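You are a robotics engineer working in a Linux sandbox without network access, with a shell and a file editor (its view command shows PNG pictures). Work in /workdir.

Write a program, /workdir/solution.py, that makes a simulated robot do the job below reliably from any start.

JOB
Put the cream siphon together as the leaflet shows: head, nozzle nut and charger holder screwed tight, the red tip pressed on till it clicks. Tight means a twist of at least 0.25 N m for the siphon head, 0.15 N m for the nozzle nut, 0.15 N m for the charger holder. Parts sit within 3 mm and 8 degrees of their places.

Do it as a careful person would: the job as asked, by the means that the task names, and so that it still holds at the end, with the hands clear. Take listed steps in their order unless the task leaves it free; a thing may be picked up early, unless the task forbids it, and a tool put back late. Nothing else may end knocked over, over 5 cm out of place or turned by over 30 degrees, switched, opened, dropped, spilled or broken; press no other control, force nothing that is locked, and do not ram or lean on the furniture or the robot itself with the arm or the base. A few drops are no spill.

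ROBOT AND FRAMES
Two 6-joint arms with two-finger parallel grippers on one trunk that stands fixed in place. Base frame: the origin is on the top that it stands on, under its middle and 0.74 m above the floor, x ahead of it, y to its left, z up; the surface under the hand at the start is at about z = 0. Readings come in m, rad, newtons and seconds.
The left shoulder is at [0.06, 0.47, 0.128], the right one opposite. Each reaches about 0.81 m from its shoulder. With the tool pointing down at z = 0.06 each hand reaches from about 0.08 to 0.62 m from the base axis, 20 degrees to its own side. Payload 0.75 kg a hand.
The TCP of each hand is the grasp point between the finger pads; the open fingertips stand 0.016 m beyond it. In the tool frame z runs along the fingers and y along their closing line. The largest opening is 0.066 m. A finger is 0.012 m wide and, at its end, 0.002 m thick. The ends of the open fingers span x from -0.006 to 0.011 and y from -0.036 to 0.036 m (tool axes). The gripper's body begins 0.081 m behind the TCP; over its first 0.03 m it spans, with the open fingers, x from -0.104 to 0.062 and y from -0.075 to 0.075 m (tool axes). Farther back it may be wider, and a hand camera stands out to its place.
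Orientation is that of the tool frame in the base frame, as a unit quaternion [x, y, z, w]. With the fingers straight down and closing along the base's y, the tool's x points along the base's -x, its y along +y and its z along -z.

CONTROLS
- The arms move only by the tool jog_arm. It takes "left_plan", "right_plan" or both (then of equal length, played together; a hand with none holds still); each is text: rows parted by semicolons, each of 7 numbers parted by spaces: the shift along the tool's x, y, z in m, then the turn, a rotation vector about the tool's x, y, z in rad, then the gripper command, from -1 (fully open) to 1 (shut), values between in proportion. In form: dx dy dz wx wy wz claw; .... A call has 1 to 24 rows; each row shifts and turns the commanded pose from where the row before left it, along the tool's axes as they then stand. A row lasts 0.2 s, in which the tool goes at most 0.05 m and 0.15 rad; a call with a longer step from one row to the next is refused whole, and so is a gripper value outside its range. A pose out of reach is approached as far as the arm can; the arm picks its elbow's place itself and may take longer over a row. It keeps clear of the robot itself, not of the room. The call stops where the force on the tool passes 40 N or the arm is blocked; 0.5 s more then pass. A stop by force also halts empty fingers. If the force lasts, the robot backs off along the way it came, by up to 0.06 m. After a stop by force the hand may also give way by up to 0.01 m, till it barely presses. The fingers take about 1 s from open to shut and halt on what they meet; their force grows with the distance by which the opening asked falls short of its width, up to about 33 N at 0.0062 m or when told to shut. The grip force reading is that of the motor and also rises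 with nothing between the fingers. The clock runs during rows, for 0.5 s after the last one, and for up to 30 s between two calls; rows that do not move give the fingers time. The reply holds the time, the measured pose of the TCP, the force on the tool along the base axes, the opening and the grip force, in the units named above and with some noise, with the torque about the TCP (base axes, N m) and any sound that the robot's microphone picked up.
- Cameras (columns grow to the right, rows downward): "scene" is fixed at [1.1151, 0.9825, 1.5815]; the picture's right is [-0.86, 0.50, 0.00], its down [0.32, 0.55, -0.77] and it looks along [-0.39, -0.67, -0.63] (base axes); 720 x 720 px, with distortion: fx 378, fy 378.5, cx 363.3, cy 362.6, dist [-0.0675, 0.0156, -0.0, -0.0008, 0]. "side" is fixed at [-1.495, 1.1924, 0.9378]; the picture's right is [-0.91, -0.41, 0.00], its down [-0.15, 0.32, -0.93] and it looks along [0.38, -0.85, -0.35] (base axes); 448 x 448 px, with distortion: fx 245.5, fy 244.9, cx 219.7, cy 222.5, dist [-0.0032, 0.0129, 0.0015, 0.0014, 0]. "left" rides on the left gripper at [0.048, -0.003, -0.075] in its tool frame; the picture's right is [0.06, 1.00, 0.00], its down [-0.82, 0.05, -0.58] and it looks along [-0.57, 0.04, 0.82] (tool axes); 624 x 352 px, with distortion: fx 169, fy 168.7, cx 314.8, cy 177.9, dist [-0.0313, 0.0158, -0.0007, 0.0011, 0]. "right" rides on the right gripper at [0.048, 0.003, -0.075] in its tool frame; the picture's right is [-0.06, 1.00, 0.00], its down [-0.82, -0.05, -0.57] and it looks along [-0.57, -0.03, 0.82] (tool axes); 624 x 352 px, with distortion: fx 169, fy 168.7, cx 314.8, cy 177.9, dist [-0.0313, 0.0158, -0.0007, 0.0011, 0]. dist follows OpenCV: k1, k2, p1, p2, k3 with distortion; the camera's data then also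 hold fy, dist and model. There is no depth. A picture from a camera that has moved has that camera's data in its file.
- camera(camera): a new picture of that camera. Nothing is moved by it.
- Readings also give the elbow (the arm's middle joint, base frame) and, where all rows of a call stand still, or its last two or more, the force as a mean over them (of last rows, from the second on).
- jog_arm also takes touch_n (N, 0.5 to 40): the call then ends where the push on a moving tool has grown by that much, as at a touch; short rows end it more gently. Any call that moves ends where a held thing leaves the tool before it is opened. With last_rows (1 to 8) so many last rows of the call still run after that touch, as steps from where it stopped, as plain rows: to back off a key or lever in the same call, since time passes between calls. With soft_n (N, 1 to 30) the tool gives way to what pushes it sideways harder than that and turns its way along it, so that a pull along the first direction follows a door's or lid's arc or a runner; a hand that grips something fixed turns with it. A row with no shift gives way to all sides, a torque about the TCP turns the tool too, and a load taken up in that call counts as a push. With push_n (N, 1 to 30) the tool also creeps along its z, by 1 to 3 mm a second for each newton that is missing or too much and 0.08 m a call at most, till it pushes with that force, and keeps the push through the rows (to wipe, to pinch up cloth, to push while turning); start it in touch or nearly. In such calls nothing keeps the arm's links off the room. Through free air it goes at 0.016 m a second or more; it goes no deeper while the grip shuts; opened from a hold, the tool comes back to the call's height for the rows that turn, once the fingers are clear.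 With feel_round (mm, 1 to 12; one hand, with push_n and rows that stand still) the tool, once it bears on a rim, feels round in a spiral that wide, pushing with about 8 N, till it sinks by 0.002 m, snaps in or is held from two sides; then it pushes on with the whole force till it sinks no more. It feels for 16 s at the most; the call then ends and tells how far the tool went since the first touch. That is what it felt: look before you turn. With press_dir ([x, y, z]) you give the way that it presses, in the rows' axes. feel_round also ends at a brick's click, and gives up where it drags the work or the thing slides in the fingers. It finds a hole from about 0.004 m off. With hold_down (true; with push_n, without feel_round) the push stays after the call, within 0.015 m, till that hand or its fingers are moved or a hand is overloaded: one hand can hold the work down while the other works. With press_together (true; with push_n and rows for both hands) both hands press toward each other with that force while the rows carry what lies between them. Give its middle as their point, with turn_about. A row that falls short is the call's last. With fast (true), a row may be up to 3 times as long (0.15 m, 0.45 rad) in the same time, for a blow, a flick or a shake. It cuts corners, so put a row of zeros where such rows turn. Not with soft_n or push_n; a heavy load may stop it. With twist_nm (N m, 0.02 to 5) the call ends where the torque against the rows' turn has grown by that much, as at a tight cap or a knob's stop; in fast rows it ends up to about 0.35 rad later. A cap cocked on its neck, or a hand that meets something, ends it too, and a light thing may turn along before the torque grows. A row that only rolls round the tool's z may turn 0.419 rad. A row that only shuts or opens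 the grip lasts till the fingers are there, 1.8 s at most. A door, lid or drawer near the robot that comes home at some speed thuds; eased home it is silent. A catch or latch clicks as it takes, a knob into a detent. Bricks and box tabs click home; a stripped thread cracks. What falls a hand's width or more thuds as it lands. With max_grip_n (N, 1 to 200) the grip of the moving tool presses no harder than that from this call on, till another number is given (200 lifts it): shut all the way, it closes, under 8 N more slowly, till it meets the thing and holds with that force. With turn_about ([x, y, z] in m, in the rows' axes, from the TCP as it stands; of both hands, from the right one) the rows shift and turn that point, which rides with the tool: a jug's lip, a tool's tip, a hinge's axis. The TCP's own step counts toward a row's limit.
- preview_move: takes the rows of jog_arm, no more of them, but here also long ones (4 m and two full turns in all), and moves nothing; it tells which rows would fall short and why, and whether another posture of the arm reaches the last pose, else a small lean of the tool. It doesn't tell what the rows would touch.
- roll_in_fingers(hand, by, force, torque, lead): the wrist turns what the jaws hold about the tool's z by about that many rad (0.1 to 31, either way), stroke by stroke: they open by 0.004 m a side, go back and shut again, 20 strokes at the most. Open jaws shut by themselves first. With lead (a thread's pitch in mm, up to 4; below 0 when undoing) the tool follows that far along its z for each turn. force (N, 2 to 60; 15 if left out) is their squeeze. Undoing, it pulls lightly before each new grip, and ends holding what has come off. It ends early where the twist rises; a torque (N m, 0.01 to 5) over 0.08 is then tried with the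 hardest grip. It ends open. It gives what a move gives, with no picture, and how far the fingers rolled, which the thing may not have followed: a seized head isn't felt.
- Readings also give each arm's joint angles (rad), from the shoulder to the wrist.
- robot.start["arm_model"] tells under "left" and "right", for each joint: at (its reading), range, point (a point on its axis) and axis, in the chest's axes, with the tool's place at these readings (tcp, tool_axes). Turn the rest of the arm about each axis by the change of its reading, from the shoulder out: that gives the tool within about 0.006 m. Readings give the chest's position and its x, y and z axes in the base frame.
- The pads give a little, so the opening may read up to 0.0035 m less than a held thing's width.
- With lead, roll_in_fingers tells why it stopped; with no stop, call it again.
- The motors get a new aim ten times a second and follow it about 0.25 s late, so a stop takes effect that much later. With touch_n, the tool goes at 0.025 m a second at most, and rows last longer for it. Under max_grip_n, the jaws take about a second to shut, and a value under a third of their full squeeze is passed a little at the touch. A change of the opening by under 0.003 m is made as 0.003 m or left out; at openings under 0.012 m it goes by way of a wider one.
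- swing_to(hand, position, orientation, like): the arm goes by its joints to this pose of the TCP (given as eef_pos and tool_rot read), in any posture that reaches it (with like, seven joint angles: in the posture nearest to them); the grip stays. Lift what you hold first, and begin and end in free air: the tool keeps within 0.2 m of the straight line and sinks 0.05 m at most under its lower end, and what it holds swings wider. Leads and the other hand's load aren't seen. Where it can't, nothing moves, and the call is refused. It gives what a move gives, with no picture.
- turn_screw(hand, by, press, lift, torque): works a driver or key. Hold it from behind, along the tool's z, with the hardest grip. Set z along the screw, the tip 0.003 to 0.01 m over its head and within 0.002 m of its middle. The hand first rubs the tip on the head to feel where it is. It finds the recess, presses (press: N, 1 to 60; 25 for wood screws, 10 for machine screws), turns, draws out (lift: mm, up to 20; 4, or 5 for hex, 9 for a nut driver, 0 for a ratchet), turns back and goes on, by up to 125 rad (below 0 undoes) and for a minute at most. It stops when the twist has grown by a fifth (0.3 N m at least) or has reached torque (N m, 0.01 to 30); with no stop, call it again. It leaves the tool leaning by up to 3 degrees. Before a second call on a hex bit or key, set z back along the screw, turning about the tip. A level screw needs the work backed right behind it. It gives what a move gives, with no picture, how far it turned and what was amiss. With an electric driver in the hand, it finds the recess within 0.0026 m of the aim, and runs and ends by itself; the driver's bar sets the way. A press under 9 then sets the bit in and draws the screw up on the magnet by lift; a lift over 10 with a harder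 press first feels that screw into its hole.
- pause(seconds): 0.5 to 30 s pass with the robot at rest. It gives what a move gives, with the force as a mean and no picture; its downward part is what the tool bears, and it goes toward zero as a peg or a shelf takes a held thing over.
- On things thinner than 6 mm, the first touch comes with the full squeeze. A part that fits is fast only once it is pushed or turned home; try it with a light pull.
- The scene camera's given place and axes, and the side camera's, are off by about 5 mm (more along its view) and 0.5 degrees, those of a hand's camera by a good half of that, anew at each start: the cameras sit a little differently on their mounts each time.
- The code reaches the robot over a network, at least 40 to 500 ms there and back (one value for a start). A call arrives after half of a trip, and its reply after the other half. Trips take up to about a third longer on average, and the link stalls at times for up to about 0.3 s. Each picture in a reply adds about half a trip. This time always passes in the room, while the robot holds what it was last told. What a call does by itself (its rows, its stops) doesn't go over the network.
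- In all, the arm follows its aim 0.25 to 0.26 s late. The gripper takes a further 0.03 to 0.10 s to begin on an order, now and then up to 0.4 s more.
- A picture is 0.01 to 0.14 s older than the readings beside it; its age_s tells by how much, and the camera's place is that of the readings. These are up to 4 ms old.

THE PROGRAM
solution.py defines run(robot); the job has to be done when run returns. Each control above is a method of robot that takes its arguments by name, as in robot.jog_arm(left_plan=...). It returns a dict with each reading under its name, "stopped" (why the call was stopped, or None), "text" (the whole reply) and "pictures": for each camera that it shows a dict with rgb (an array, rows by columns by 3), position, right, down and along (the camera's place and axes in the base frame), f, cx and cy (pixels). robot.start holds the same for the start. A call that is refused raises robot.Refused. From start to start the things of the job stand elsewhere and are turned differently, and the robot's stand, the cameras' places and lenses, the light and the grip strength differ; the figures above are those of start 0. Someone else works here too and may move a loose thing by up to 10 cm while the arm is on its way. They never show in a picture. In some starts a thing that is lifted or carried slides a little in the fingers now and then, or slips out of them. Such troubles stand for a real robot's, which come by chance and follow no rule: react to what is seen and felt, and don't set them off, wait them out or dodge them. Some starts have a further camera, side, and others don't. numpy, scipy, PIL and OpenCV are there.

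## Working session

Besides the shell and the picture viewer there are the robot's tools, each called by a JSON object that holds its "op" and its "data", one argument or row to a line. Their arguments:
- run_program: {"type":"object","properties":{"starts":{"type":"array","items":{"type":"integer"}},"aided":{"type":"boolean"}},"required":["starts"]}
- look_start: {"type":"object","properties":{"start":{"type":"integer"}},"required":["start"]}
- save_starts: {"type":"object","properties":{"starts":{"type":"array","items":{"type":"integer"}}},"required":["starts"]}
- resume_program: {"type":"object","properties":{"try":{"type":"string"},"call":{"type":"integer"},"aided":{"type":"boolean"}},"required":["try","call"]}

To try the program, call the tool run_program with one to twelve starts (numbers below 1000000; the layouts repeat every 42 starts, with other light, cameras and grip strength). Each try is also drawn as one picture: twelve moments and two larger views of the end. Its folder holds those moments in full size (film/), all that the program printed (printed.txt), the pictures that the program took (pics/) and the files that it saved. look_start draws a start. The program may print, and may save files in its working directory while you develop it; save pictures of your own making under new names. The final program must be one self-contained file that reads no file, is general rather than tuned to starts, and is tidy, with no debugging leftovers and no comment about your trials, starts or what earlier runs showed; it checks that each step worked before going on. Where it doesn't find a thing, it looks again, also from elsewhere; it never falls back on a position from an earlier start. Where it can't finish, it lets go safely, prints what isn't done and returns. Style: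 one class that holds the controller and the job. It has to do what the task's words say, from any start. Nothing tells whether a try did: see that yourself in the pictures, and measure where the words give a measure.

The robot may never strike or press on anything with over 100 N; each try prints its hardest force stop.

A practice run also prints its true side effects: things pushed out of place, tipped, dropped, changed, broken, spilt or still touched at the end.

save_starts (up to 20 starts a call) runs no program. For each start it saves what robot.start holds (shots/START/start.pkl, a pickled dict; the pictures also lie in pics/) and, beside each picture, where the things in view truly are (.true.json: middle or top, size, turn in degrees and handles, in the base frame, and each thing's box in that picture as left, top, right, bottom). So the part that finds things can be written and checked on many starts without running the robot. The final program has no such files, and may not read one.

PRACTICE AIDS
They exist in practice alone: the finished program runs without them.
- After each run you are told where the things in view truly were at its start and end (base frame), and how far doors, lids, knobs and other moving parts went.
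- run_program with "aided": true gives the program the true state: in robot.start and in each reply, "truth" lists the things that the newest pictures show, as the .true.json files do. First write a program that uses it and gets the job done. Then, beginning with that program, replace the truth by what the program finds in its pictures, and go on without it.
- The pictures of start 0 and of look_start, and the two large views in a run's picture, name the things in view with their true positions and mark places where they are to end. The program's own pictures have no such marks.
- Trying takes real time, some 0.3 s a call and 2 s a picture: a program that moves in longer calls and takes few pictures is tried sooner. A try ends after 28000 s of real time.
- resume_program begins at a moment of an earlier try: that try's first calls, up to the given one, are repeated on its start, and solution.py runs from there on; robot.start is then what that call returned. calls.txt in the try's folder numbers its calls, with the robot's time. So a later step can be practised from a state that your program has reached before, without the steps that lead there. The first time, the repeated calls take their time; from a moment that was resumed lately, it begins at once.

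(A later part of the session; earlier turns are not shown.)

```bash
cd /workdir && ls && wc -l src/*.py && cat src/a_head.py
```

```text
__pycache__
ba.py
build.sh
cal0.pkl
design.py
dev.py
fake.py
fit.py
geo.py
harness.py
pics
poses0.pkl
runs
sfm.py
shots
show.py
siphon.py
solution.py
src
start0
t1.py
t2.py
t3.py
t4.py
t5.py
t6.py
t7.py
t8.py
t9.py
tools.py
tr2.pkl
v
  219 src/a_head.py
  278 src/b_parts.py
  100 src/c_fit.py
  325 src/d_motion.py
   53 src/e_see.py
    6 src/z_end.py
  981 total
"""Puts the cream siphon together with two arms, guided by the two hand cameras.

The arms first calibrate themselves from pictures of the room. Each part is then found by fitting its
outline to several pictures, taken up, lined up over its seat while the other hand's camera watches from
the side, set in, and screwed or pressed home while the other hand holds the bottle.
"""
from itertools import combinations
from types import SimpleNamespace as Record

import cv2
import numpy as np
from scipy import ndimage
from scipy.sparse import coo_matrix, csgraph
from scipy.spatial import ConvexHull, cKDTree
from scipy.spatial.transform import Rotation

MM = 0.001
UP = np.array([0.0, 0.0, 1.0])

# ---------------------------------------------------------------- geometry


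def unit(v):
    v = np.asarray(v, float)
    return v / np.maximum(np.linalg.norm(v, axis=-1, keepdims=True), 1e-12)


def length(v):
    return np.linalg.norm(v, axis=-1)


def turn(axis, angle):
    """Rotation about a coordinate axis, for one angle or an array of them."""
    angle = np.asarray(angle, float)
    i, j = (axis + 1) % 3, (axis + 2) % 3
    R = np.zeros(angle.shape + (3, 3))
    R[..., axis, axis] = 1
    R[..., i, i] = R[..., j, j] = np.cos(angle)
    R[..., j, i] = np.sin(angle)
    R[..., i, j] = -np.sin(angle)
    return R


def rotation(v):
    return Rotation.from_rotvec(v).as_matrix()


def rotvec(R):
    return Rotation.from_matrix(R).as_rotvec()


def pose(R=np.eye(3), p=(0.0, 0.0, 0.0)):
    R, p = np.asarray(R, float), np.asarray(p, float)
    M = np.zeros(np.broadcast_shapes(R.shape[:-2], p.shape[:-1]) + (4, 4))
    M[..., :3, :3], M[..., :3, 3], M[..., 3, 3] = R, p, 1
    return M


def invert(M):
    R = np.swapaxes(M[..., :3, :3], -1, -2)
    return pose(R, -(R @ M[..., :3, 3:])[..., 0])


def apply(M, points):
    return np.asarray(points) @ np.swapaxes(M[..., :3, :3], -1, -2) + (M[..., None, :3, 3] if M.ndim > 2 else M[:3, 3])


def shifted(M, by):
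    return pose(M[..., :3, :3], M[..., :3, 3] + by)


def frame(z, x=(1.0, 0.013, 0.007)):
    """Axes with the given z, and with x as near to the given one as can be."""
    z = unit(z)
    y = unit(np.cross(z, x))
    return np.stack([np.cross(y, z), y, np.broadcast_to(z, y.shape)], -1)


def pointing(heading, tilt=0.0, lean=0.0):
    """Tool axes: fingers down, then tilted toward the heading that the hand's camera faces."""
    return turn(2, heading) @ turn(1, -np.asarray(tilt)) @ turn(0, lean) @ np.diag([-1.0, 1.0, -1.0])


def between(A, B, shares):
    swing = rotvec(B[:3, :3] @ A[:3, :3].T)
    return pose(rotation(np.outer(shares, swing)) @ A[:3, :3], A[:3, 3] + np.outer(shares, B[:3, 3] - A[:3, 3]))


def skew(v):
    return np.cross(np.eye(3), v[..., None, :])


# ---------------------------------------------------------------- the arms

SIDE = {"left": 1.0, "right": -1.0}
OTHER = {"left": "right", "right": "left"}
SHOULDER = np.array([0.06, 0.47, 0.128])
UPPER_ARM = np.array([0.05955, 0.0, 0.3])
FOREARM, HAND = 0.3, 0.1997
LOWEST = np.array([-3.054, -1.815, 0.035, -3.054, -1.832, -3.054])
HIGHEST = np.array([3.054, 1.221, 3.106, 3.054, 2.199, 3.054])
PLAY = np.array([0.003, 0.015, 0.003, 0.001, 0.001, 0.001])  # half of each joint's dead band from friction
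TRAVEL = np.array([1.5, 1.5, 1.2, 0.7, 0.8, 0.5])  # what a radian of each joint counts in a path's length
WIDEST = 0.066
PAD = np.array([0.003, 0.0, 0.006])  # middle of the finger pads, tool frame

# Balls that cover the hand (x, y, z, radius in mm); those of a finger count y from its inner face.
FINGER_BALLS = MM * np.array([
    (0, 1.5, 13, 3), (6.5, 1.5, 13, 3), (0, 2.5, 6, 3.5), (7, 2.5, 6, 3.5), (1, 4.5, -3, 4.5), (8, 4.5, -3, 4.5),
    (1, 6.5, -13, 6), (11, 6.5, -13, 6), (2, 9, -26, 8), (13, 9, -26, 8), (4, 15, -44, 13), (18, 15, -44, 13),
    (5, 19, -62, 16), (18, 19, -62, 16)])
BODY_BALLS = MM * np.array(
    [(x, y, -100, 24) for x in (-15, 15) for y in (-58, -29, 0, 29, 58)]
    + [(47, 0, -86, 19), (-52, 0, -115, 28), (-84, 0, -114, 26), (-70, 0, -135, 26), (-7, 0, -148, 46), (0, 0, -200, 45)])
# A finger as two convex pieces, by cross sections: z, least x, greatest x, inner y, outer y in mm.
FINGER_PIECES = ([(16, -2.5, 9, 0, 2), (-37, -7, 21, 1.3, 21)],
                 [(-35, -7, 20, 1.3, 20), (-44, -8, 30, 1.5, 32), (-60, -9, 33, 2, 35), (-85, -12, 14, 2.5, 45)])
BODY_PIECES = ([(-75, -35, 35, -78, 78), (-130, -35, 35, -78, 78)], [(-95, -106, -30, -25, 25), (-150, -90, -30, -25, 25)],
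               [(-130, -45, 35, -40, 40), (-240, -45, 45, -45, 45)])


def chain(side, q):
    """Tool pose, joint axes and a point on each axis, for one set of joint angles or many."""
    q = np.moveaxis(np.asarray(q, float), -1, 0)
    upper = turn(2, -side * q[0]) @ turn(1, q[1])
    fore = upper @ turn(1, q[2] - np.pi / 2)
    bent = fore @ turn(0, -side * q[3]) @ turn(1, q[4])
    R = bent @ turn(0, -side * q[5]) @ turn(1, np.pi / 2)
    zero = np.zeros(upper.shape[:-1])
    shoulder = zero + SHOULDER * (1, side, 1)
    elbow = shoulder + upper @ UPPER_ARM
    wrist = elbow + FOREARM * fore[..., 0]
    axes = np.stack([zero - side * UP, upper[..., 1], upper[..., 1], -side * fore[..., 0], bent[..., 1], -side * bent[..., 0]], -2)
    return pose(R, wrist + HAND * R[..., 2]), axes, np.stack([shoulder, shoulder, elbow, wrist, wrist, wrist], -2)


def jacobian(side, q, point=(0.0, 0.0, 0.0)):
    tool, axes, pivots = chain(side, q)
    return np.vstack([np.cross(axes, apply(tool, point) - pivots).T, axes.T])


def postures(side, tool):
    """Both wrist postures for each tool pose; NaN where it is out of reach."""
    span = tool[..., :3, 3] - HAND * tool[..., :3, 2] - SHOULDER * (1, side, 1)
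    heading, out, far, upper = np.arctan2(span[..., 1], span[..., 0]), length(span[..., :2]), length(span), length(UPPER_ARM)
    with np.errstate(invalid="ignore"):
        lean = np.arctan2(out, span[..., 2]) - np.arccos((upper ** 2 + far ** 2 - FOREARM ** 2) / (2 * upper * far))
    pitch = -np.arctan2(span[..., 2] - upper * np.cos(lean), out - upper * np.sin(lean))
    lift = lean - np.arctan2(UPPER_ARM[0], UPPER_ARM[2])
    A = turn(1, -pitch) @ turn(2, -heading) @ tool[..., :3, :3] @ turn(1, -np.pi / 2)
    return np.stack([np.stack([-side * heading, lift, pitch - lift + np.pi / 2,
                               -side * np.arctan2(s * A[..., 1, 0], -s * A[..., 2, 0]), s * np.arccos(A[..., 0, 0].clip(-1, 1)),
                               -side * np.arctan2(s * A[..., 0, 1], s * A[..., 0, 2])], -1) for s in (1, -1)], -2)


def nearest(options, q):
    """Of two wrist postures the one nearer to q, with its rolls counted on from those of q."""
    options = q + (options - q + np.pi) % (2 * np.pi) - np.pi
    return options[np.argmin(np.abs(options - q).sum(-1))]


def weight_torque(side, q):
    """About the torque that each joint bears from the arm's weight."""
    tool, axes, pivots = chain(side, q)
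    shoulder, elbow, wrist = (pivots[..., i:i + 1, :] for i in (0, 2, 3))
    links = (((shoulder + elbow) / 2, 8.0, 1), ((elbow + wrist) / 2, 7.0, 2),
             (wrist + 0.09 * tool[..., None, :3, 2] - 0.02 * tool[..., None, :3, 0], 9.0, 5))
    return sum(weight * (np.cross(middle - pivots, -UP) * axes).sum(-1) * (np.arange(6) <= last) for middle, weight, last in links)


# An arm's errors: joint offsets, joint sag per N m, shift and tilt of its foot, shift and turn of its camera.
ERROR_SPREAD = np.array([0.035] * 6 + [1e-6, 0.002, 0.003, 0.005, 0.005, 0.005]
                        + [0.002, 0.002, 0.002, 0.003, 0.003, 1e-6] + [0.003] * 3 + [0.005] * 3)


def foot_pose(side, errors):
    R, foot = rotation(errors[15:18]), SHOULDER * (1, side, 0)
    return pose(R, foot - R @ foot + errors[12:15])


def true_angles(side, errors, q):
    return q + errors[:6] + errors[6:12] * weight_torque(side, q)


def true_tool(side, errors, q):
    return foot_pose(side, errors) @ chain(side, true_angles(side, errors, q))[0]


def true_mount(errors, mount):
    return pose(rotation(errors[21:24]), errors[18:21]) @ mount


def hand_balls(opening):
    fingers = FINGER_BALLS + (0, opening / 2, 0, 0)
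    return np.vstack([fingers, fingers * (1, -1, 1, 1), BODY_BALLS])


def hull(sections, side=1, offset=0.0):
    corners = [(x * MM, side * (y * MM + offset), z * MM) for z, x0, x1, y0, y1 in sections for x in (x0, x1) for y in (y0, y1)]
    return np.unique(ConvexHull(corners).equations.round(7), axis=0)


def hand_hulls(opening, body):
    fingers = [hull(piece, side, opening / 2) for piece in FINGER_PIECES for side in (1, -1)]
    return fingers + [hull(piece) for piece in BODY_PIECES if body]


def behind_hulls(hulls, eye, points, margin):
    """Which points are hidden from the eye by convex pieces; the pieces count wider by a margin per metre of distance."""
    hidden = np.zeros(len(points), bool)
    rays = points - eye
    for planes in hulls:
        start = planes[:, :3] @ eye + planes[:, 3]
        rate = rays @ planes[:, :3].T - margin * length(rays)[:, None]
        at = -start / np.where(np.abs(rate) < 1e-12, 1e-12, rate)
        hidden |= np.where(rate < 0, at, 0).max(1).clip(0) < np.where(rate >= 0, at, 1).min(1).clip(max=1)
    return hidden
```

```bash
cd /workdir && cat src/b_parts.py src/c_fit.py
```

```text
# ---------------------------------------------------------------- the parts

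SAMPLE = 0.6 * MM  # spacing of outline points
DEPTH_CELL = 0.25 * MM


def solid(profile, place=np.eye(4)):
    """A solid of revolution. The profile is a closed outline: radius, height (mm) and how plainly that corner shows."""
    table = np.array(profile, float)
    corners, creases = table[:, :2] * MM, table[:, 2]
    steps = np.roll(corners, -1, 0) - corners
    normals = unit(steps[:, ::-1] * (1, -1))
    rings, walls = [], []
    for corner, step, before, after, crease in zip(corners, steps, np.roll(normals, 1, 0), normals, creases):
        convex = before[0] * after[1] - before[1] * after[0] > 0
        if corner[0] > 0 and (convex or crease):
            angles = np.linspace(0, 2 * np.pi, int(2 * np.pi * corner[0] / SAMPLE), endpoint=False)
            rings.append(np.column_stack([np.tile([*corner, *before, *after, crease, convex], (len(angles), 1)), angles]))
        if after[0] > 0.05:
            count = max(1, round(length(step) / SAMPLE))
            walls.append(np.column_stack([corner + np.outer((np.arange(count) + 0.5) / count, step), np.tile(after, (count, 1))]))
    radius, low, high = corners[:, 0].max(), corners[:, 1].min(), corners[:, 1].max()
    middle = int(radius / DEPTH_CELL) + 3
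    filled = np.zeros((int((high - low) / DEPTH_CELL) + 6, 2 * middle + 1), np.uint8)
    for side in (1, -1):
        cv2.fillPoly(filled, [np.round(16 * ((corners * (side, 1) - (0, low)) / DEPTH_CELL + (middle, 2))).astype(np.int32)], 1, shift=4)
    depth = cv2.distanceTransform(filled, cv2.DIST_L2, 5)[:, middle:] * DEPTH_CELL
    return Record(place=place, rings=np.vstack(rings), walls=np.vstack(walls), depth=depth, radius=radius, low=low, high=high)


def rod(start, end, radius):
    start, end = np.array(start, float), np.array(end, float)
    size = length(end - start)
    return solid([(0, 0, 0), (radius, 0, 0), (radius, size, 0), (0, size, 0)], pose(frame(end - start, (0, 1, 0)), start * MM))


def outline(body, eye, stride):
    """Contours and creases of a solid as seen from the eye: points, tangents, outward normals, weights, contour flags."""
    away, bearing = np.hypot(eye[0], eye[1]), np.arctan2(eye[1], eye[0])
    r, z, r0, z0, r1, z1, crease, convex, angle = body.rings[::stride].T
    across, above = away * np.cos(angle - bearing) - r, eye[2] - z
    front0, front1 = r0 * across + z0 * above > 0, r1 * across + z1 * above > 0
    contour = (front0 != front1) & (convex > 0)
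    keep = contour | (front0 & front1 & (crease > 0))
    rings = np.column_stack([r, z, r0 + r1, z0 + z1, angle, np.where(contour, 1, crease), contour])[keep]
    walls = body.walls[stride // 2::stride]
    cosine = (walls[:, 0] - walls[:, 3] * (eye[2] - walls[:, 1]) / walls[:, 2]) / max(away, 1e-9)
    walls, cosine = walls[np.abs(cosine) < 1], cosine[np.abs(cosine) < 1]
    walls = [np.column_stack([walls, bearing + side * np.arccos(cosine), np.ones((len(walls), 2))]) for side in (1, -1)]
    r, z, out, rise, angle, weight, contour = np.vstack([rings, *walls]).T
    radial = np.column_stack([np.cos(angle), np.sin(angle), 0 * angle])
    normals = unit(radial * out[:, None] + UP * rise[:, None])
    tangents = np.cross(UP, radial)
    tangents[len(rings):] = np.cross(normals, tangents)[len(rings):]
    return radial * r[:, None] + UP * z[:, None], tangents, normals, weight, contour > 0


def behind_solid(body, eye, points):
    """Which points the solid hides from the eye, all in the solid's frame."""
    rays = eye - points
    far = length(rays)
    rays = rays / far[:, None]
    flat = np.maximum((rays[:, :2] ** 2).sum(1), 1e-9)
    middle = -(points[:, :2] * rays[:, :2]).sum(1) / flat
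    half = np.sqrt(np.maximum(middle ** 2 - ((points[:, :2] ** 2).sum(1) - body.radius ** 2) / flat, 0))
    ends = (np.array([[body.low], [body.high]]) - points[:, 2]) / np.where(np.abs(rays[:, 2]) < 1e-9, 1e-9, rays[:, 2])
    first = np.maximum(np.maximum(middle - half, ends.min(0)), 0)
    last = np.minimum(np.minimum(middle + half, ends.max(0)), far)
    hidden = last - first > 0.7 * MM
    along = first[hidden, None] + (last - first)[hidden, None] * np.linspace(0.1, 0.98, 26) ** 1.5
    inside = points[hidden, None] + rays[hidden, None] * along[..., None]
    rows = ((inside[..., 2] - body.low) / DEPTH_CELL + 2.5).astype(int).clip(0, len(body.depth) - 1)
    columns = (length(inside[..., :2]) / DEPTH_CELL + 0.5).astype(int).clip(0, body.depth.shape[1] - 1)
    hidden[hidden] = (body.depth[rows, columns] > 0.55 * MM).any(1)
    return hidden


VALVE = np.array([16.0, 0.0, 0.0]) * MM  # the two bosses, in the head's frame
INLET = np.array([-15.6, 0.0, 0.0]) * MM
# Each part's z runs from the end that goes on first to the end that stays on top.
SHAPES = {
    "bottle": [solid([(0, 0, 0), (30, 0, 1), (30, 9, 1), (29.9, 107, 0), (28.5, 115, 0), (24.2, 123, 0), (24, 140, 1),
                      (21.4, 140, 1), (21.4, 100, 0), (0, 100, 0)])],
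    "gasket": [solid([(15.8, 0, 1), (20.3, 0, 1), (20.3, 8.3, 0), (23.3, 8.3, 1), (23.3, 11, 1), (15.8, 11, 1)])],
    "head": [solid([(0, 22, 0), (25, 22, 0), (25, 0, 1), (29.9, 0, 1), (29.9, 15, 0.3), (29.9, 22, 0), (26.9, 28.3, 1), (0, 28.3, 0)]),
             solid([(4.3, 26, 0), (7.1, 26, 0), (7.1, 28.3, 0.3), (7.1, 46, 1), (4.3, 46, 1)], pose(p=VALVE)),
             solid([(4.8, 26, 0), (9.2, 26, 0), (9.2, 28.3, 0.3), (9.2, 42.3, 1), (4.8, 42.3, 1)], pose(p=INLET)),
             rod((23, 0, 37), (36, 0, 38), 3), rod((35, 0, 38), (47, 0, 12), 3)],
    "piston": [solid([(0, 0, 0), (3.5, 0, 1), (3.5, 17.5, 0), (5.9, 17.5, 1), (5.9, 26, 0.5), (0, 26, 0)])],
    "nut": [solid([(7.5, 0, 1), (11.5, 0, 1), (11.5, 18, 0.3), (11.2, 21.5, 1), (4.5, 21.5, 0.3), (4.5, 34, 1), (3.2, 34, 1),
                   (3.2, 18, 0), (7.5, 18, 0)])],
    "charger": [solid([(0, 0, 0), (4.2, 0, 1), (4.2, 11, 0.3), (6.9, 14.8, 0), (8.8, 20, 0), (8.8, 56, 0), (7.7, 60.3, 0),
                       (4.5, 64, 0.3), (0, 64, 0)])],
    "holder": [solid([(10, 0, 0.7), (13.5, 0, 0.7), (13.5, 66, 0), (11.5, 73, 0.3), (0, 73, 0), (0, 69, 0), (10, 69, 0)])],
    "tip": [solid([(4.7, 0, 1), (7.7, 0, 0.7), (7.7, 16, 0), (9.1, 25.7, 0), (7.9, 32.8, 0), (5.5, 37.6, 0.5), (4.5, 37.6, 1)])],
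    "nest": [solid([(4.5, 0, 0), (16, 0, 0.5), (16, 14, 0.7), (4.5, 14, 1)])],
}
HEIGHT = {name: solids[0].high for name, solids in SHAPES.items()}
RADIUS = {name: solids[0].radius for name, solids in SHAPES.items()}


def distance_to(name, place, points):
    """About how far the points are from a part."""
    least = np.inf
    for body in SHAPES[name]:
        local = apply(invert(place @ body.place), points)
        sides = length(local[..., :2]) - body.radius
        ends = np.abs(local[..., 2] - (body.low + body.high) / 2) - (body.high - body.low) / 2
        least = np.minimum(least, np.hypot(sides.clip(0), ends.clip(0)) + np.maximum(sides, ends).clip(max=0))
    return least


def part_balls(name):
    radius, height = RADIUS[name], HEIGHT[name]
    size = min(radius, height / 2)
    ring = [(0, 0)] if size > 0.9 * radius else [(np.cos(a), np.sin(a)) for a in np.arange(10) * np.pi / 5]
    levels = np.linspace(size, height - size, int(np.ceil((height - 2 * size) / size)) + 1)
    balls = [((radius - size) * x, (radius - size) * y, z, 1.15 * size) for x, y in ring for z in levels]
    extras = [(*apply(body.place, (0, 0, z)), 1.4 * body.radius) for body in SHAPES[name][1:] for z in (body.low, body.high)]
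    return np.array(balls + extras)


def middle_of(name, place):
    return apply(place, (0, 0, HEIGHT[name] / 2))


# ---------------------------------------------------------------- pictures


def picture_pose(picture):
    u, _, v = np.linalg.svd(np.column_stack([picture["right"], picture["down"], picture["along"]]))
    return pose(u @ v, picture["position"])


def lens_of(picture):
    return Record(focal=np.array([picture["f"], picture.get("fy", picture["f"])]), centre=np.array([picture["cx"], picture["cy"]]),
                  warp=np.array(picture.get("dist", [0.0] * 5), float), size=np.array(picture["rgb"].shape[1::-1]))


def project(lens, camera, points):
    local = (points - camera[:3, 3]) @ camera[:3, :3]
    flat = local[..., :2] / np.maximum(local[..., 2:], 1e-4)
    r2 = np.minimum((flat ** 2).sum(-1, keepdims=True), 9)
    k1, k2, p1, p2 = lens.warp[:4]
    warped = flat * (1 + k1 * r2 + k2 * r2 ** 2 + 2 * (flat @ (p2, p1))[..., None]) + r2 * (p2, p1)
    return warped * lens.focal + lens.centre


def rays_of(lens, pixels):
    matrix = np.array([[lens.focal[0], 0, lens.centre[0]], [0, lens.focal[1], lens.centre[1]], [0, 0, 1]])
    flat = cv2.undistortPointsIter(np.asarray(pixels, float).reshape(-1, 1, 2), matrix, lens.warp, None, None, (3, 40, 1e-9))
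    return unit(np.column_stack([flat[:, 0], np.ones(len(flat))]))


def sample(image, pixels):
    grid = np.float32(pixels).reshape(-1, pixels.shape[-2], 2)
    values = cv2.remap(image, grid, None, cv2.INTER_LINEAR, borderMode=cv2.BORDER_REPLICATE)
    return values.reshape(pixels.shape[:-1] + image.shape[2:])


def in_sight(view, points, margin=2.0):
    """Which points lie in the picture, and not behind a hand (margin in pixels)."""
    pixels = project(view.lens, view.camera, points)
    seen = (pixels > 2).all(-1) & (pixels < view.lens.size - 3).all(-1)
    for to_tool, hulls in view.hands:
        seen[seen] = ~behind_hulls(hulls, apply(to_tool, view.camera[:3, 3]), apply(to_tool, points[seen]), margin / view.lens.focal[0])
    return seen


def features(view):
    """Features off the robot's hands: their rays in the camera's frame, and their descriptions.

    They are sought in a stereographic redrawing of the picture, in which shapes stay the same all over the wide view."""
    scale, half = 2.6 * view.lens.focal[0], np.array([285, 200])

    def rays_at(spots):
        flat = (spots - half) / scale
        square = (flat ** 2).sum(-1, keepdims=True)
        return np.concatenate([2 * flat, 1 - square], -1) / (1 + square)

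    grid = np.dstack(np.meshgrid(np.arange(2 * half[0]), np.arange(2 * half[1])))
    drawn = sample(view.smooth.mean(2), project(view.lens, np.eye(4), rays_at(grid)))
    points, marks = cv2.SIFT_create(contrastThreshold=0.01, enable_precise_upscale=True).detectAndCompute(np.uint8(drawn), None)
    spots, sizes = np.array([point.pt for point in points]), np.array([point.size for point in points])
    rays = rays_at(spots)
    pixels = project(view.lens, np.eye(4), rays)
    keep = in_sight(view, apply(view.camera, 2 * rays), margin=6) & (sizes < 14) & (np.minimum(pixels, view.lens.size - pixels).min(1) > 6)
    return Record(rays=rays[keep], marks=np.sqrt(marks / marks.sum(1, keepdims=True))[keep], sizes=sizes[keep],
                  spots=np.unique(spots[keep], axis=0, return_index=True, return_inverse=True)[1:])


def matches(first, second, cameras, gate):
    """Pairs of features that look alike and whose rays meet within the gate (rad), with how unlike they are."""
    rays0, rays1 = first.rays @ cameras[0][:3, :3].T, second.rays @ cameras[1][:3, :3].T
    base = unit(cameras[1][:3, 3] - cameras[0][:3, 3])
    fits = np.abs(np.float32(unit(np.cross(base, rays0))) @ np.float32(rays1.T)) < gate
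    fits &= np.arccos(rays1 @ base) > np.arccos(rays0 @ base)[:, None] - gate
    alike = (first.marks @ second.marks.T) * fits
    best = alike.argmax(1)
    runner_up, winner = np.sqrt(2 - 2 * np.partition(alike, -2, 1)[:, -2:].clip(max=1)).T
    i = np.flatnonzero((alike.argmax(0)[best] == np.arange(len(best))) & (winner < 0.8 * runner_up) & (winner < 0.42))
    if gate > 0.05 and len(i) >= 10:
        flat0, flat1 = (rays[:, :2] / rays[:, 2:] for rays in (first.rays[i], second.rays[best[i]]))
        agree = cv2.findEssentialMat(flat0, flat1, np.eye(3), cv2.RANSAC, 0.99, 0.006, 300)[1]
        i = i[:0] if agree is None else i[agree.ravel() > 0]
    i = i if len(i) >= (10 if gate > 0.05 else 5) else i[:0]
    return [(unlike, *pair) for unlike, *pair in zip(winner[i], *(f.spots[0][f.spots[1].ravel()][k] for f, k in ((first, i), (second, best[i]))))]


def tracks(found, cameras, gate):
    """Features followed through several pictures: for each sighting its picture, its track and its ray."""
    links = sorted((unlike, (a, i), (b, j)) for a, b in combinations(range(len(found)), 2)
                   for unlike, i, j in matches(found[a], found[b], (cameras[a], cameras[b]), gate))
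    track_of = {}
    for _, *ends in links:
        one, two = (track_of.setdefault(end, {end[0]: end[1]}) for end in ends)
        if not one.keys() & two.keys():
            both = {**one, **two}
            eyes = cameras[list(both), :3, 3]
            rays = np.array([cameras[a, :3, :3] @ found[a].rays[i] for a, i in both.items()])
            if len(both) == 2 or gate > 0.05 or length(unit(meeting_point(eyes, rays) - eyes) - rays).max() < gate:
                track_of.update(dict.fromkeys(both.items(), both))
    chosen = {id(track): track for track in track_of.values() if len(track) >= 3}.values()
    sightings = np.array([(a, number, *found[a].rays[i]) for number, track in enumerate(chosen) for a, i in track.items()])
    return sightings[:, 0].astype(int), sightings[:, 1].astype(int), sightings[:, 2:]


def meeting_point(eyes, rays):
    across = np.eye(3) - rays[:, :, None] * rays[:, None]
    return np.linalg.solve(across.sum(0) + 1e-7 * np.eye(3), (across @ eyes[..., None]).sum(0)[:, 0] + 1e-6 * rays[0])


def summed(index, values, count):
    total = np.zeros((count,) + values.shape[1:])
    np.add.at(total, index, values)
    return total


def adjust_bundle(cameras_of, errors, spread, picture, track, rays, focal, widths):
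    """The errors with which all sightings agree; also the tracked points, their scatter (m) and the misses (pixels)."""
    cameras = cameras_of(errors)
    n, m = len(cameras), track.max() + 1
    seen = (cameras[picture, :3, :3] @ rays[..., None])[..., 0]
    eyes, across = cameras[picture, :3, 3], np.eye(3) - seen[:, :, None] * seen[:, None]
    points = np.linalg.solve(summed(track, across, m) + 1e-6 * np.eye(3), summed(track, across @ eyes[..., None], m))[..., 0]
    ahead = summed(track, ((points[track] - eyes) * seen).sum(1), m) / np.bincount(track)
    unlikely = ((ahead < 0.05) | (ahead > 6))[track]
    points[track[unlikely]] = (eyes + 2 * seen)[unlikely]
    for width in widths:
        cameras = cameras_of(errors)
        moved = np.array([cameras_of(errors + 1e-6 * e) for e in np.eye(len(errors))])
        spin = moved[..., :3, :3] @ np.swapaxes(cameras[:, :3, :3], 1, 2)
        by_error = np.concatenate([moved[..., :3, 3] - cameras[:, :3, 3], spin[..., [2, 0, 1], [1, 2, 0]]], -1).reshape(len(errors), -1).T / 1e-6
        seen = (cameras[picture, :3, :3] @ rays[..., None])[..., 0]
        span = points[track] - cameras[picture, :3, 3]
        far, toward = length(span), unit(span)
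        miss = (toward - seen) * focal
        trust = (1 / (1 + (length(miss) / width) ** 2) / 0.3 ** 2)[:, None, None]
        by_point = (np.eye(3) - toward[:, :, None] * toward[:, None]) * (focal / far)[:, None, None]
        by_camera = np.concatenate([-by_point, skew(seen) * focal], 2)
        point_t, camera_t = trust * np.swapaxes(by_point, 1, 2), trust * np.swapaxes(by_camera, 1, 2)
        ranges = summed(track, far, m) / np.bincount(track)
        scatter = np.linalg.inv(summed(track, point_t @ by_point, m) + np.eye(3) / (0.3 * ranges[:, None, None]) ** 2)
        point_pull = summed(track, point_t @ miss[..., None], m)
        shared = np.zeros((m, n, 6, 3))
        shared[track, picture] = camera_t @ by_point
        shared = shared.reshape(m, 6 * n, 3)
        reduced = -np.tensordot(shared @ scatter, shared, ((0, 2), (0, 2)))
        for i, block in enumerate(summed(picture, camera_t @ by_camera, n)):
            reduced[6 * i:6 * i + 6, 6 * i:6 * i + 6] += block
        pull = summed(picture, camera_t @ miss[..., None], n).ravel() - (shared @ (scatter @ point_pull)).sum(0).ravel()
        change = -np.linalg.solve(by_error.T @ reduced @ by_error + np.diag(spread ** -2), by_error.T @ pull + errors / spread ** 2)
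        moves = -(scatter @ (point_pull + ((by_error @ change) @ shared)[..., None]))[..., 0]
        errors = errors + change
        points = points + moves * np.minimum(1, 0.4 * ranges / (length(moves) + 1e-9))[:, None]
    return errors, points, np.sqrt(np.trace(scatter, axis1=1, axis2=2)), length(miss)


# ---------------------------------------------------------------- fitting outlines to pictures


def visible_outline(view, parts, screens, spacing=2.0):
    """The outline points of the parts (name: place) that the picture can show; the screens only hide."""
    eye, pieces = view.camera[:3, 3], []
    for name, place in parts.items():
        stride = max(1, round(spacing * length(middle_of(name, place) - eye) / view.lens.focal[0] / SAMPLE))
        for body in SHAPES[name]:
            M = place @ body.place
            points, tangents, normals, weights, contour = outline(body, apply(invert(M), eye), stride)
            pieces.append((apply(M, points), tangents @ M[:3, :3].T, normals @ M[:3, :3].T, weights, contour, np.full(len(points), name)))
    columns = [np.concatenate(column) for column in zip(*pieces)]
    points = columns[0]
    seen = in_sight(view, points)
    for name, place in {**screens, **parts}.items():
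        for body in SHAPES[name]:
            back = invert(place @ body.place)
            seen[seen] = ~behind_solid(body, apply(back, eye), apply(back, points[seen]))
    return [column[seen] for column in columns]


def edges_near(view, parts, screens, reach):
    """For each outline point the picture's edges across it, within reach pixels: their offsets and strengths."""
    points, tangents, normals, weights, contour, names = visible_outline(view, parts, screens)
    if len(points) < 4:
        return None
    pixels = project(view.lens, view.camera, points)
    slopes = np.stack([project(view.lens, view.camera, points + 1e-5 * e) - pixels for e in np.eye(3)], -1) / 1e-5
    along = unit((slopes @ tangents[..., None])[..., 0])
    across = along[:, ::-1] * (-1, 1)
    across *= np.where((across * (slopes @ normals[..., None])[..., 0]).sum(1) < 0, -1, 1)[:, None]
    steps = np.arange(-2 * reach - 3, 2 * reach + 4) / 2
    line = pixels[:, None] + across[:, None] * steps[:, None]
    colours = sum(sample(view.smooth, line + k * along[:, None]) for k in (-1.0, 0.0, 1.0)) / 3
    change = ndimage.convolve1d(length(colours[:, 2:] - colours[:, :-2]), [0.25, 0.5, 0.25], 1)
    before, here, after = change[:, 1:-3], change[:, 2:-2], change[:, 3:-1]
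    peak = (here >= before) & (here > after)
    offsets = steps[3:-3] + peak * 0.25 * (after - before) / np.maximum(2 * here - before - after, 1e-6)
    strengths = peak * here ** 2 / (here ** 2 + 5.0 ** 2)
    best = np.argsort(-strengths, 1)[:, :reach + 1]
    return Record(points=points, pixels=pixels, across=across, weights=weights, names=names, contour=contour, slopes=(across[:, None] @ slopes)[:, 0],
                  offsets=np.take_along_axis(offsets, best, 1), strengths=np.take_along_axis(strengths, best, 1))


def agreement(offsets, strengths, shift, width):
    return strengths * np.exp(-0.5 * ((offsets - shift[..., None]) / width) ** 2)


def group(parts, shift, tilt=0.0, spin=0.0, pivot=None):
    """Parts that move as one, with the spread of their place: shift (m), tilt and spin about the vertical (rad)."""
    name, place = next(iter(parts.items()))
    spread = np.r_[np.broadcast_to(shift, 3), tilt, tilt, spin] + 1e-6
    return Record(parts=dict(parts), spread=spread, pivot=middle_of(name, place) if pivot is None else np.array(pivot), score=0.0)


def fit(groups, views, screens=(), slack=0.0004, reaches=(6, 3, 2)):
    """Moves the groups till their outlines lie on the pictures' edges. Each camera may be off by its slack."""
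    slack = np.broadcast_to(slack, len(views))
    spread = np.concatenate([g.spread for g in groups] + [np.repeat(slack + 1e-6, 3)])
    total = np.zeros(len(spread))
    views = [Record(**vars(view)) for view in views]
    screens = dict(screens)
    for reach in reaches:
        everything = {**screens, **{name: place for g in groups for name, place in g.parts.items()}}
        found, blocks, owners = [], [], []
        for i, g in enumerate(groups):
            g.score, g.count, g.scatter = 0.0, 0, np.diag(g.spread ** 2)
            for j, view in enumerate(views):
                edges = edges_near(view, g.parts, everything, reach)
                if edges:
                    block = np.zeros((len(edges.points), len(spread)))
                    block[:, 6 * i:6 * i + 6] = np.hstack([edges.slopes, np.cross(edges.points - g.pivot, edges.slopes)])
                    block[:, 6 * len(groups) + 3 * j:][:, :3] = -edges.slopes
                    found.append(edges)
                    blocks.append(block)
                    owners.append(np.full(len(block), i))
        if not found:
            return groups
        J, owner = np.vstack(blocks), np.concatenate(owners)
        offsets, strengths, weights = (np.concatenate([getattr(e, key) for e in found]) for key in ("offsets", "strengths", "weights"))
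        change = np.zeros(len(spread))
        for width in np.geomspace(0.5 * reach, max(0.5, 0.2 * reach), 10):
            shares = agreement(offsets, strengths, J @ change, width)
            shares *= (0.4 * weights / width ** 2 / (shares.sum(1) + 0.15))[:, None]
            information = J.T @ (J * shares.sum(1)[:, None]) + np.diag(spread ** -2)
            change = np.linalg.solve(information, J.T @ (shares * offsets).sum(1) - total / spread ** 2)
        total += change
        met, scatter = agreement(offsets, strengths, J @ change, 0.7).max(1), np.linalg.inv(information)
        for i, g in enumerate(groups):
            shift, R = change[6 * i:6 * i + 3], rotation(change[6 * i + 3:6 * i + 6])
            g.parts = {name: pose(R, g.pivot + shift - R @ g.pivot) @ place for name, place in g.parts.items()}
            g.pivot, g.count, g.scatter = g.pivot + shift, (owner == i).sum(), scatter[6 * i:6 * i + 6, 6 * i:6 * i + 6]
            g.score = (met * weights)[owner == i].sum() / (weights[owner == i].sum() + 5)
        for view, shift in zip(views, change[6 * len(groups):].reshape(-1, 3)):
            view.camera = shifted(view.camera, shift)
            view.hands = [(to_tool @ pose(p=-shift), hulls) for to_tool, hulls in view.hands[:1]] + view.hands[1:]
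    return groups
```

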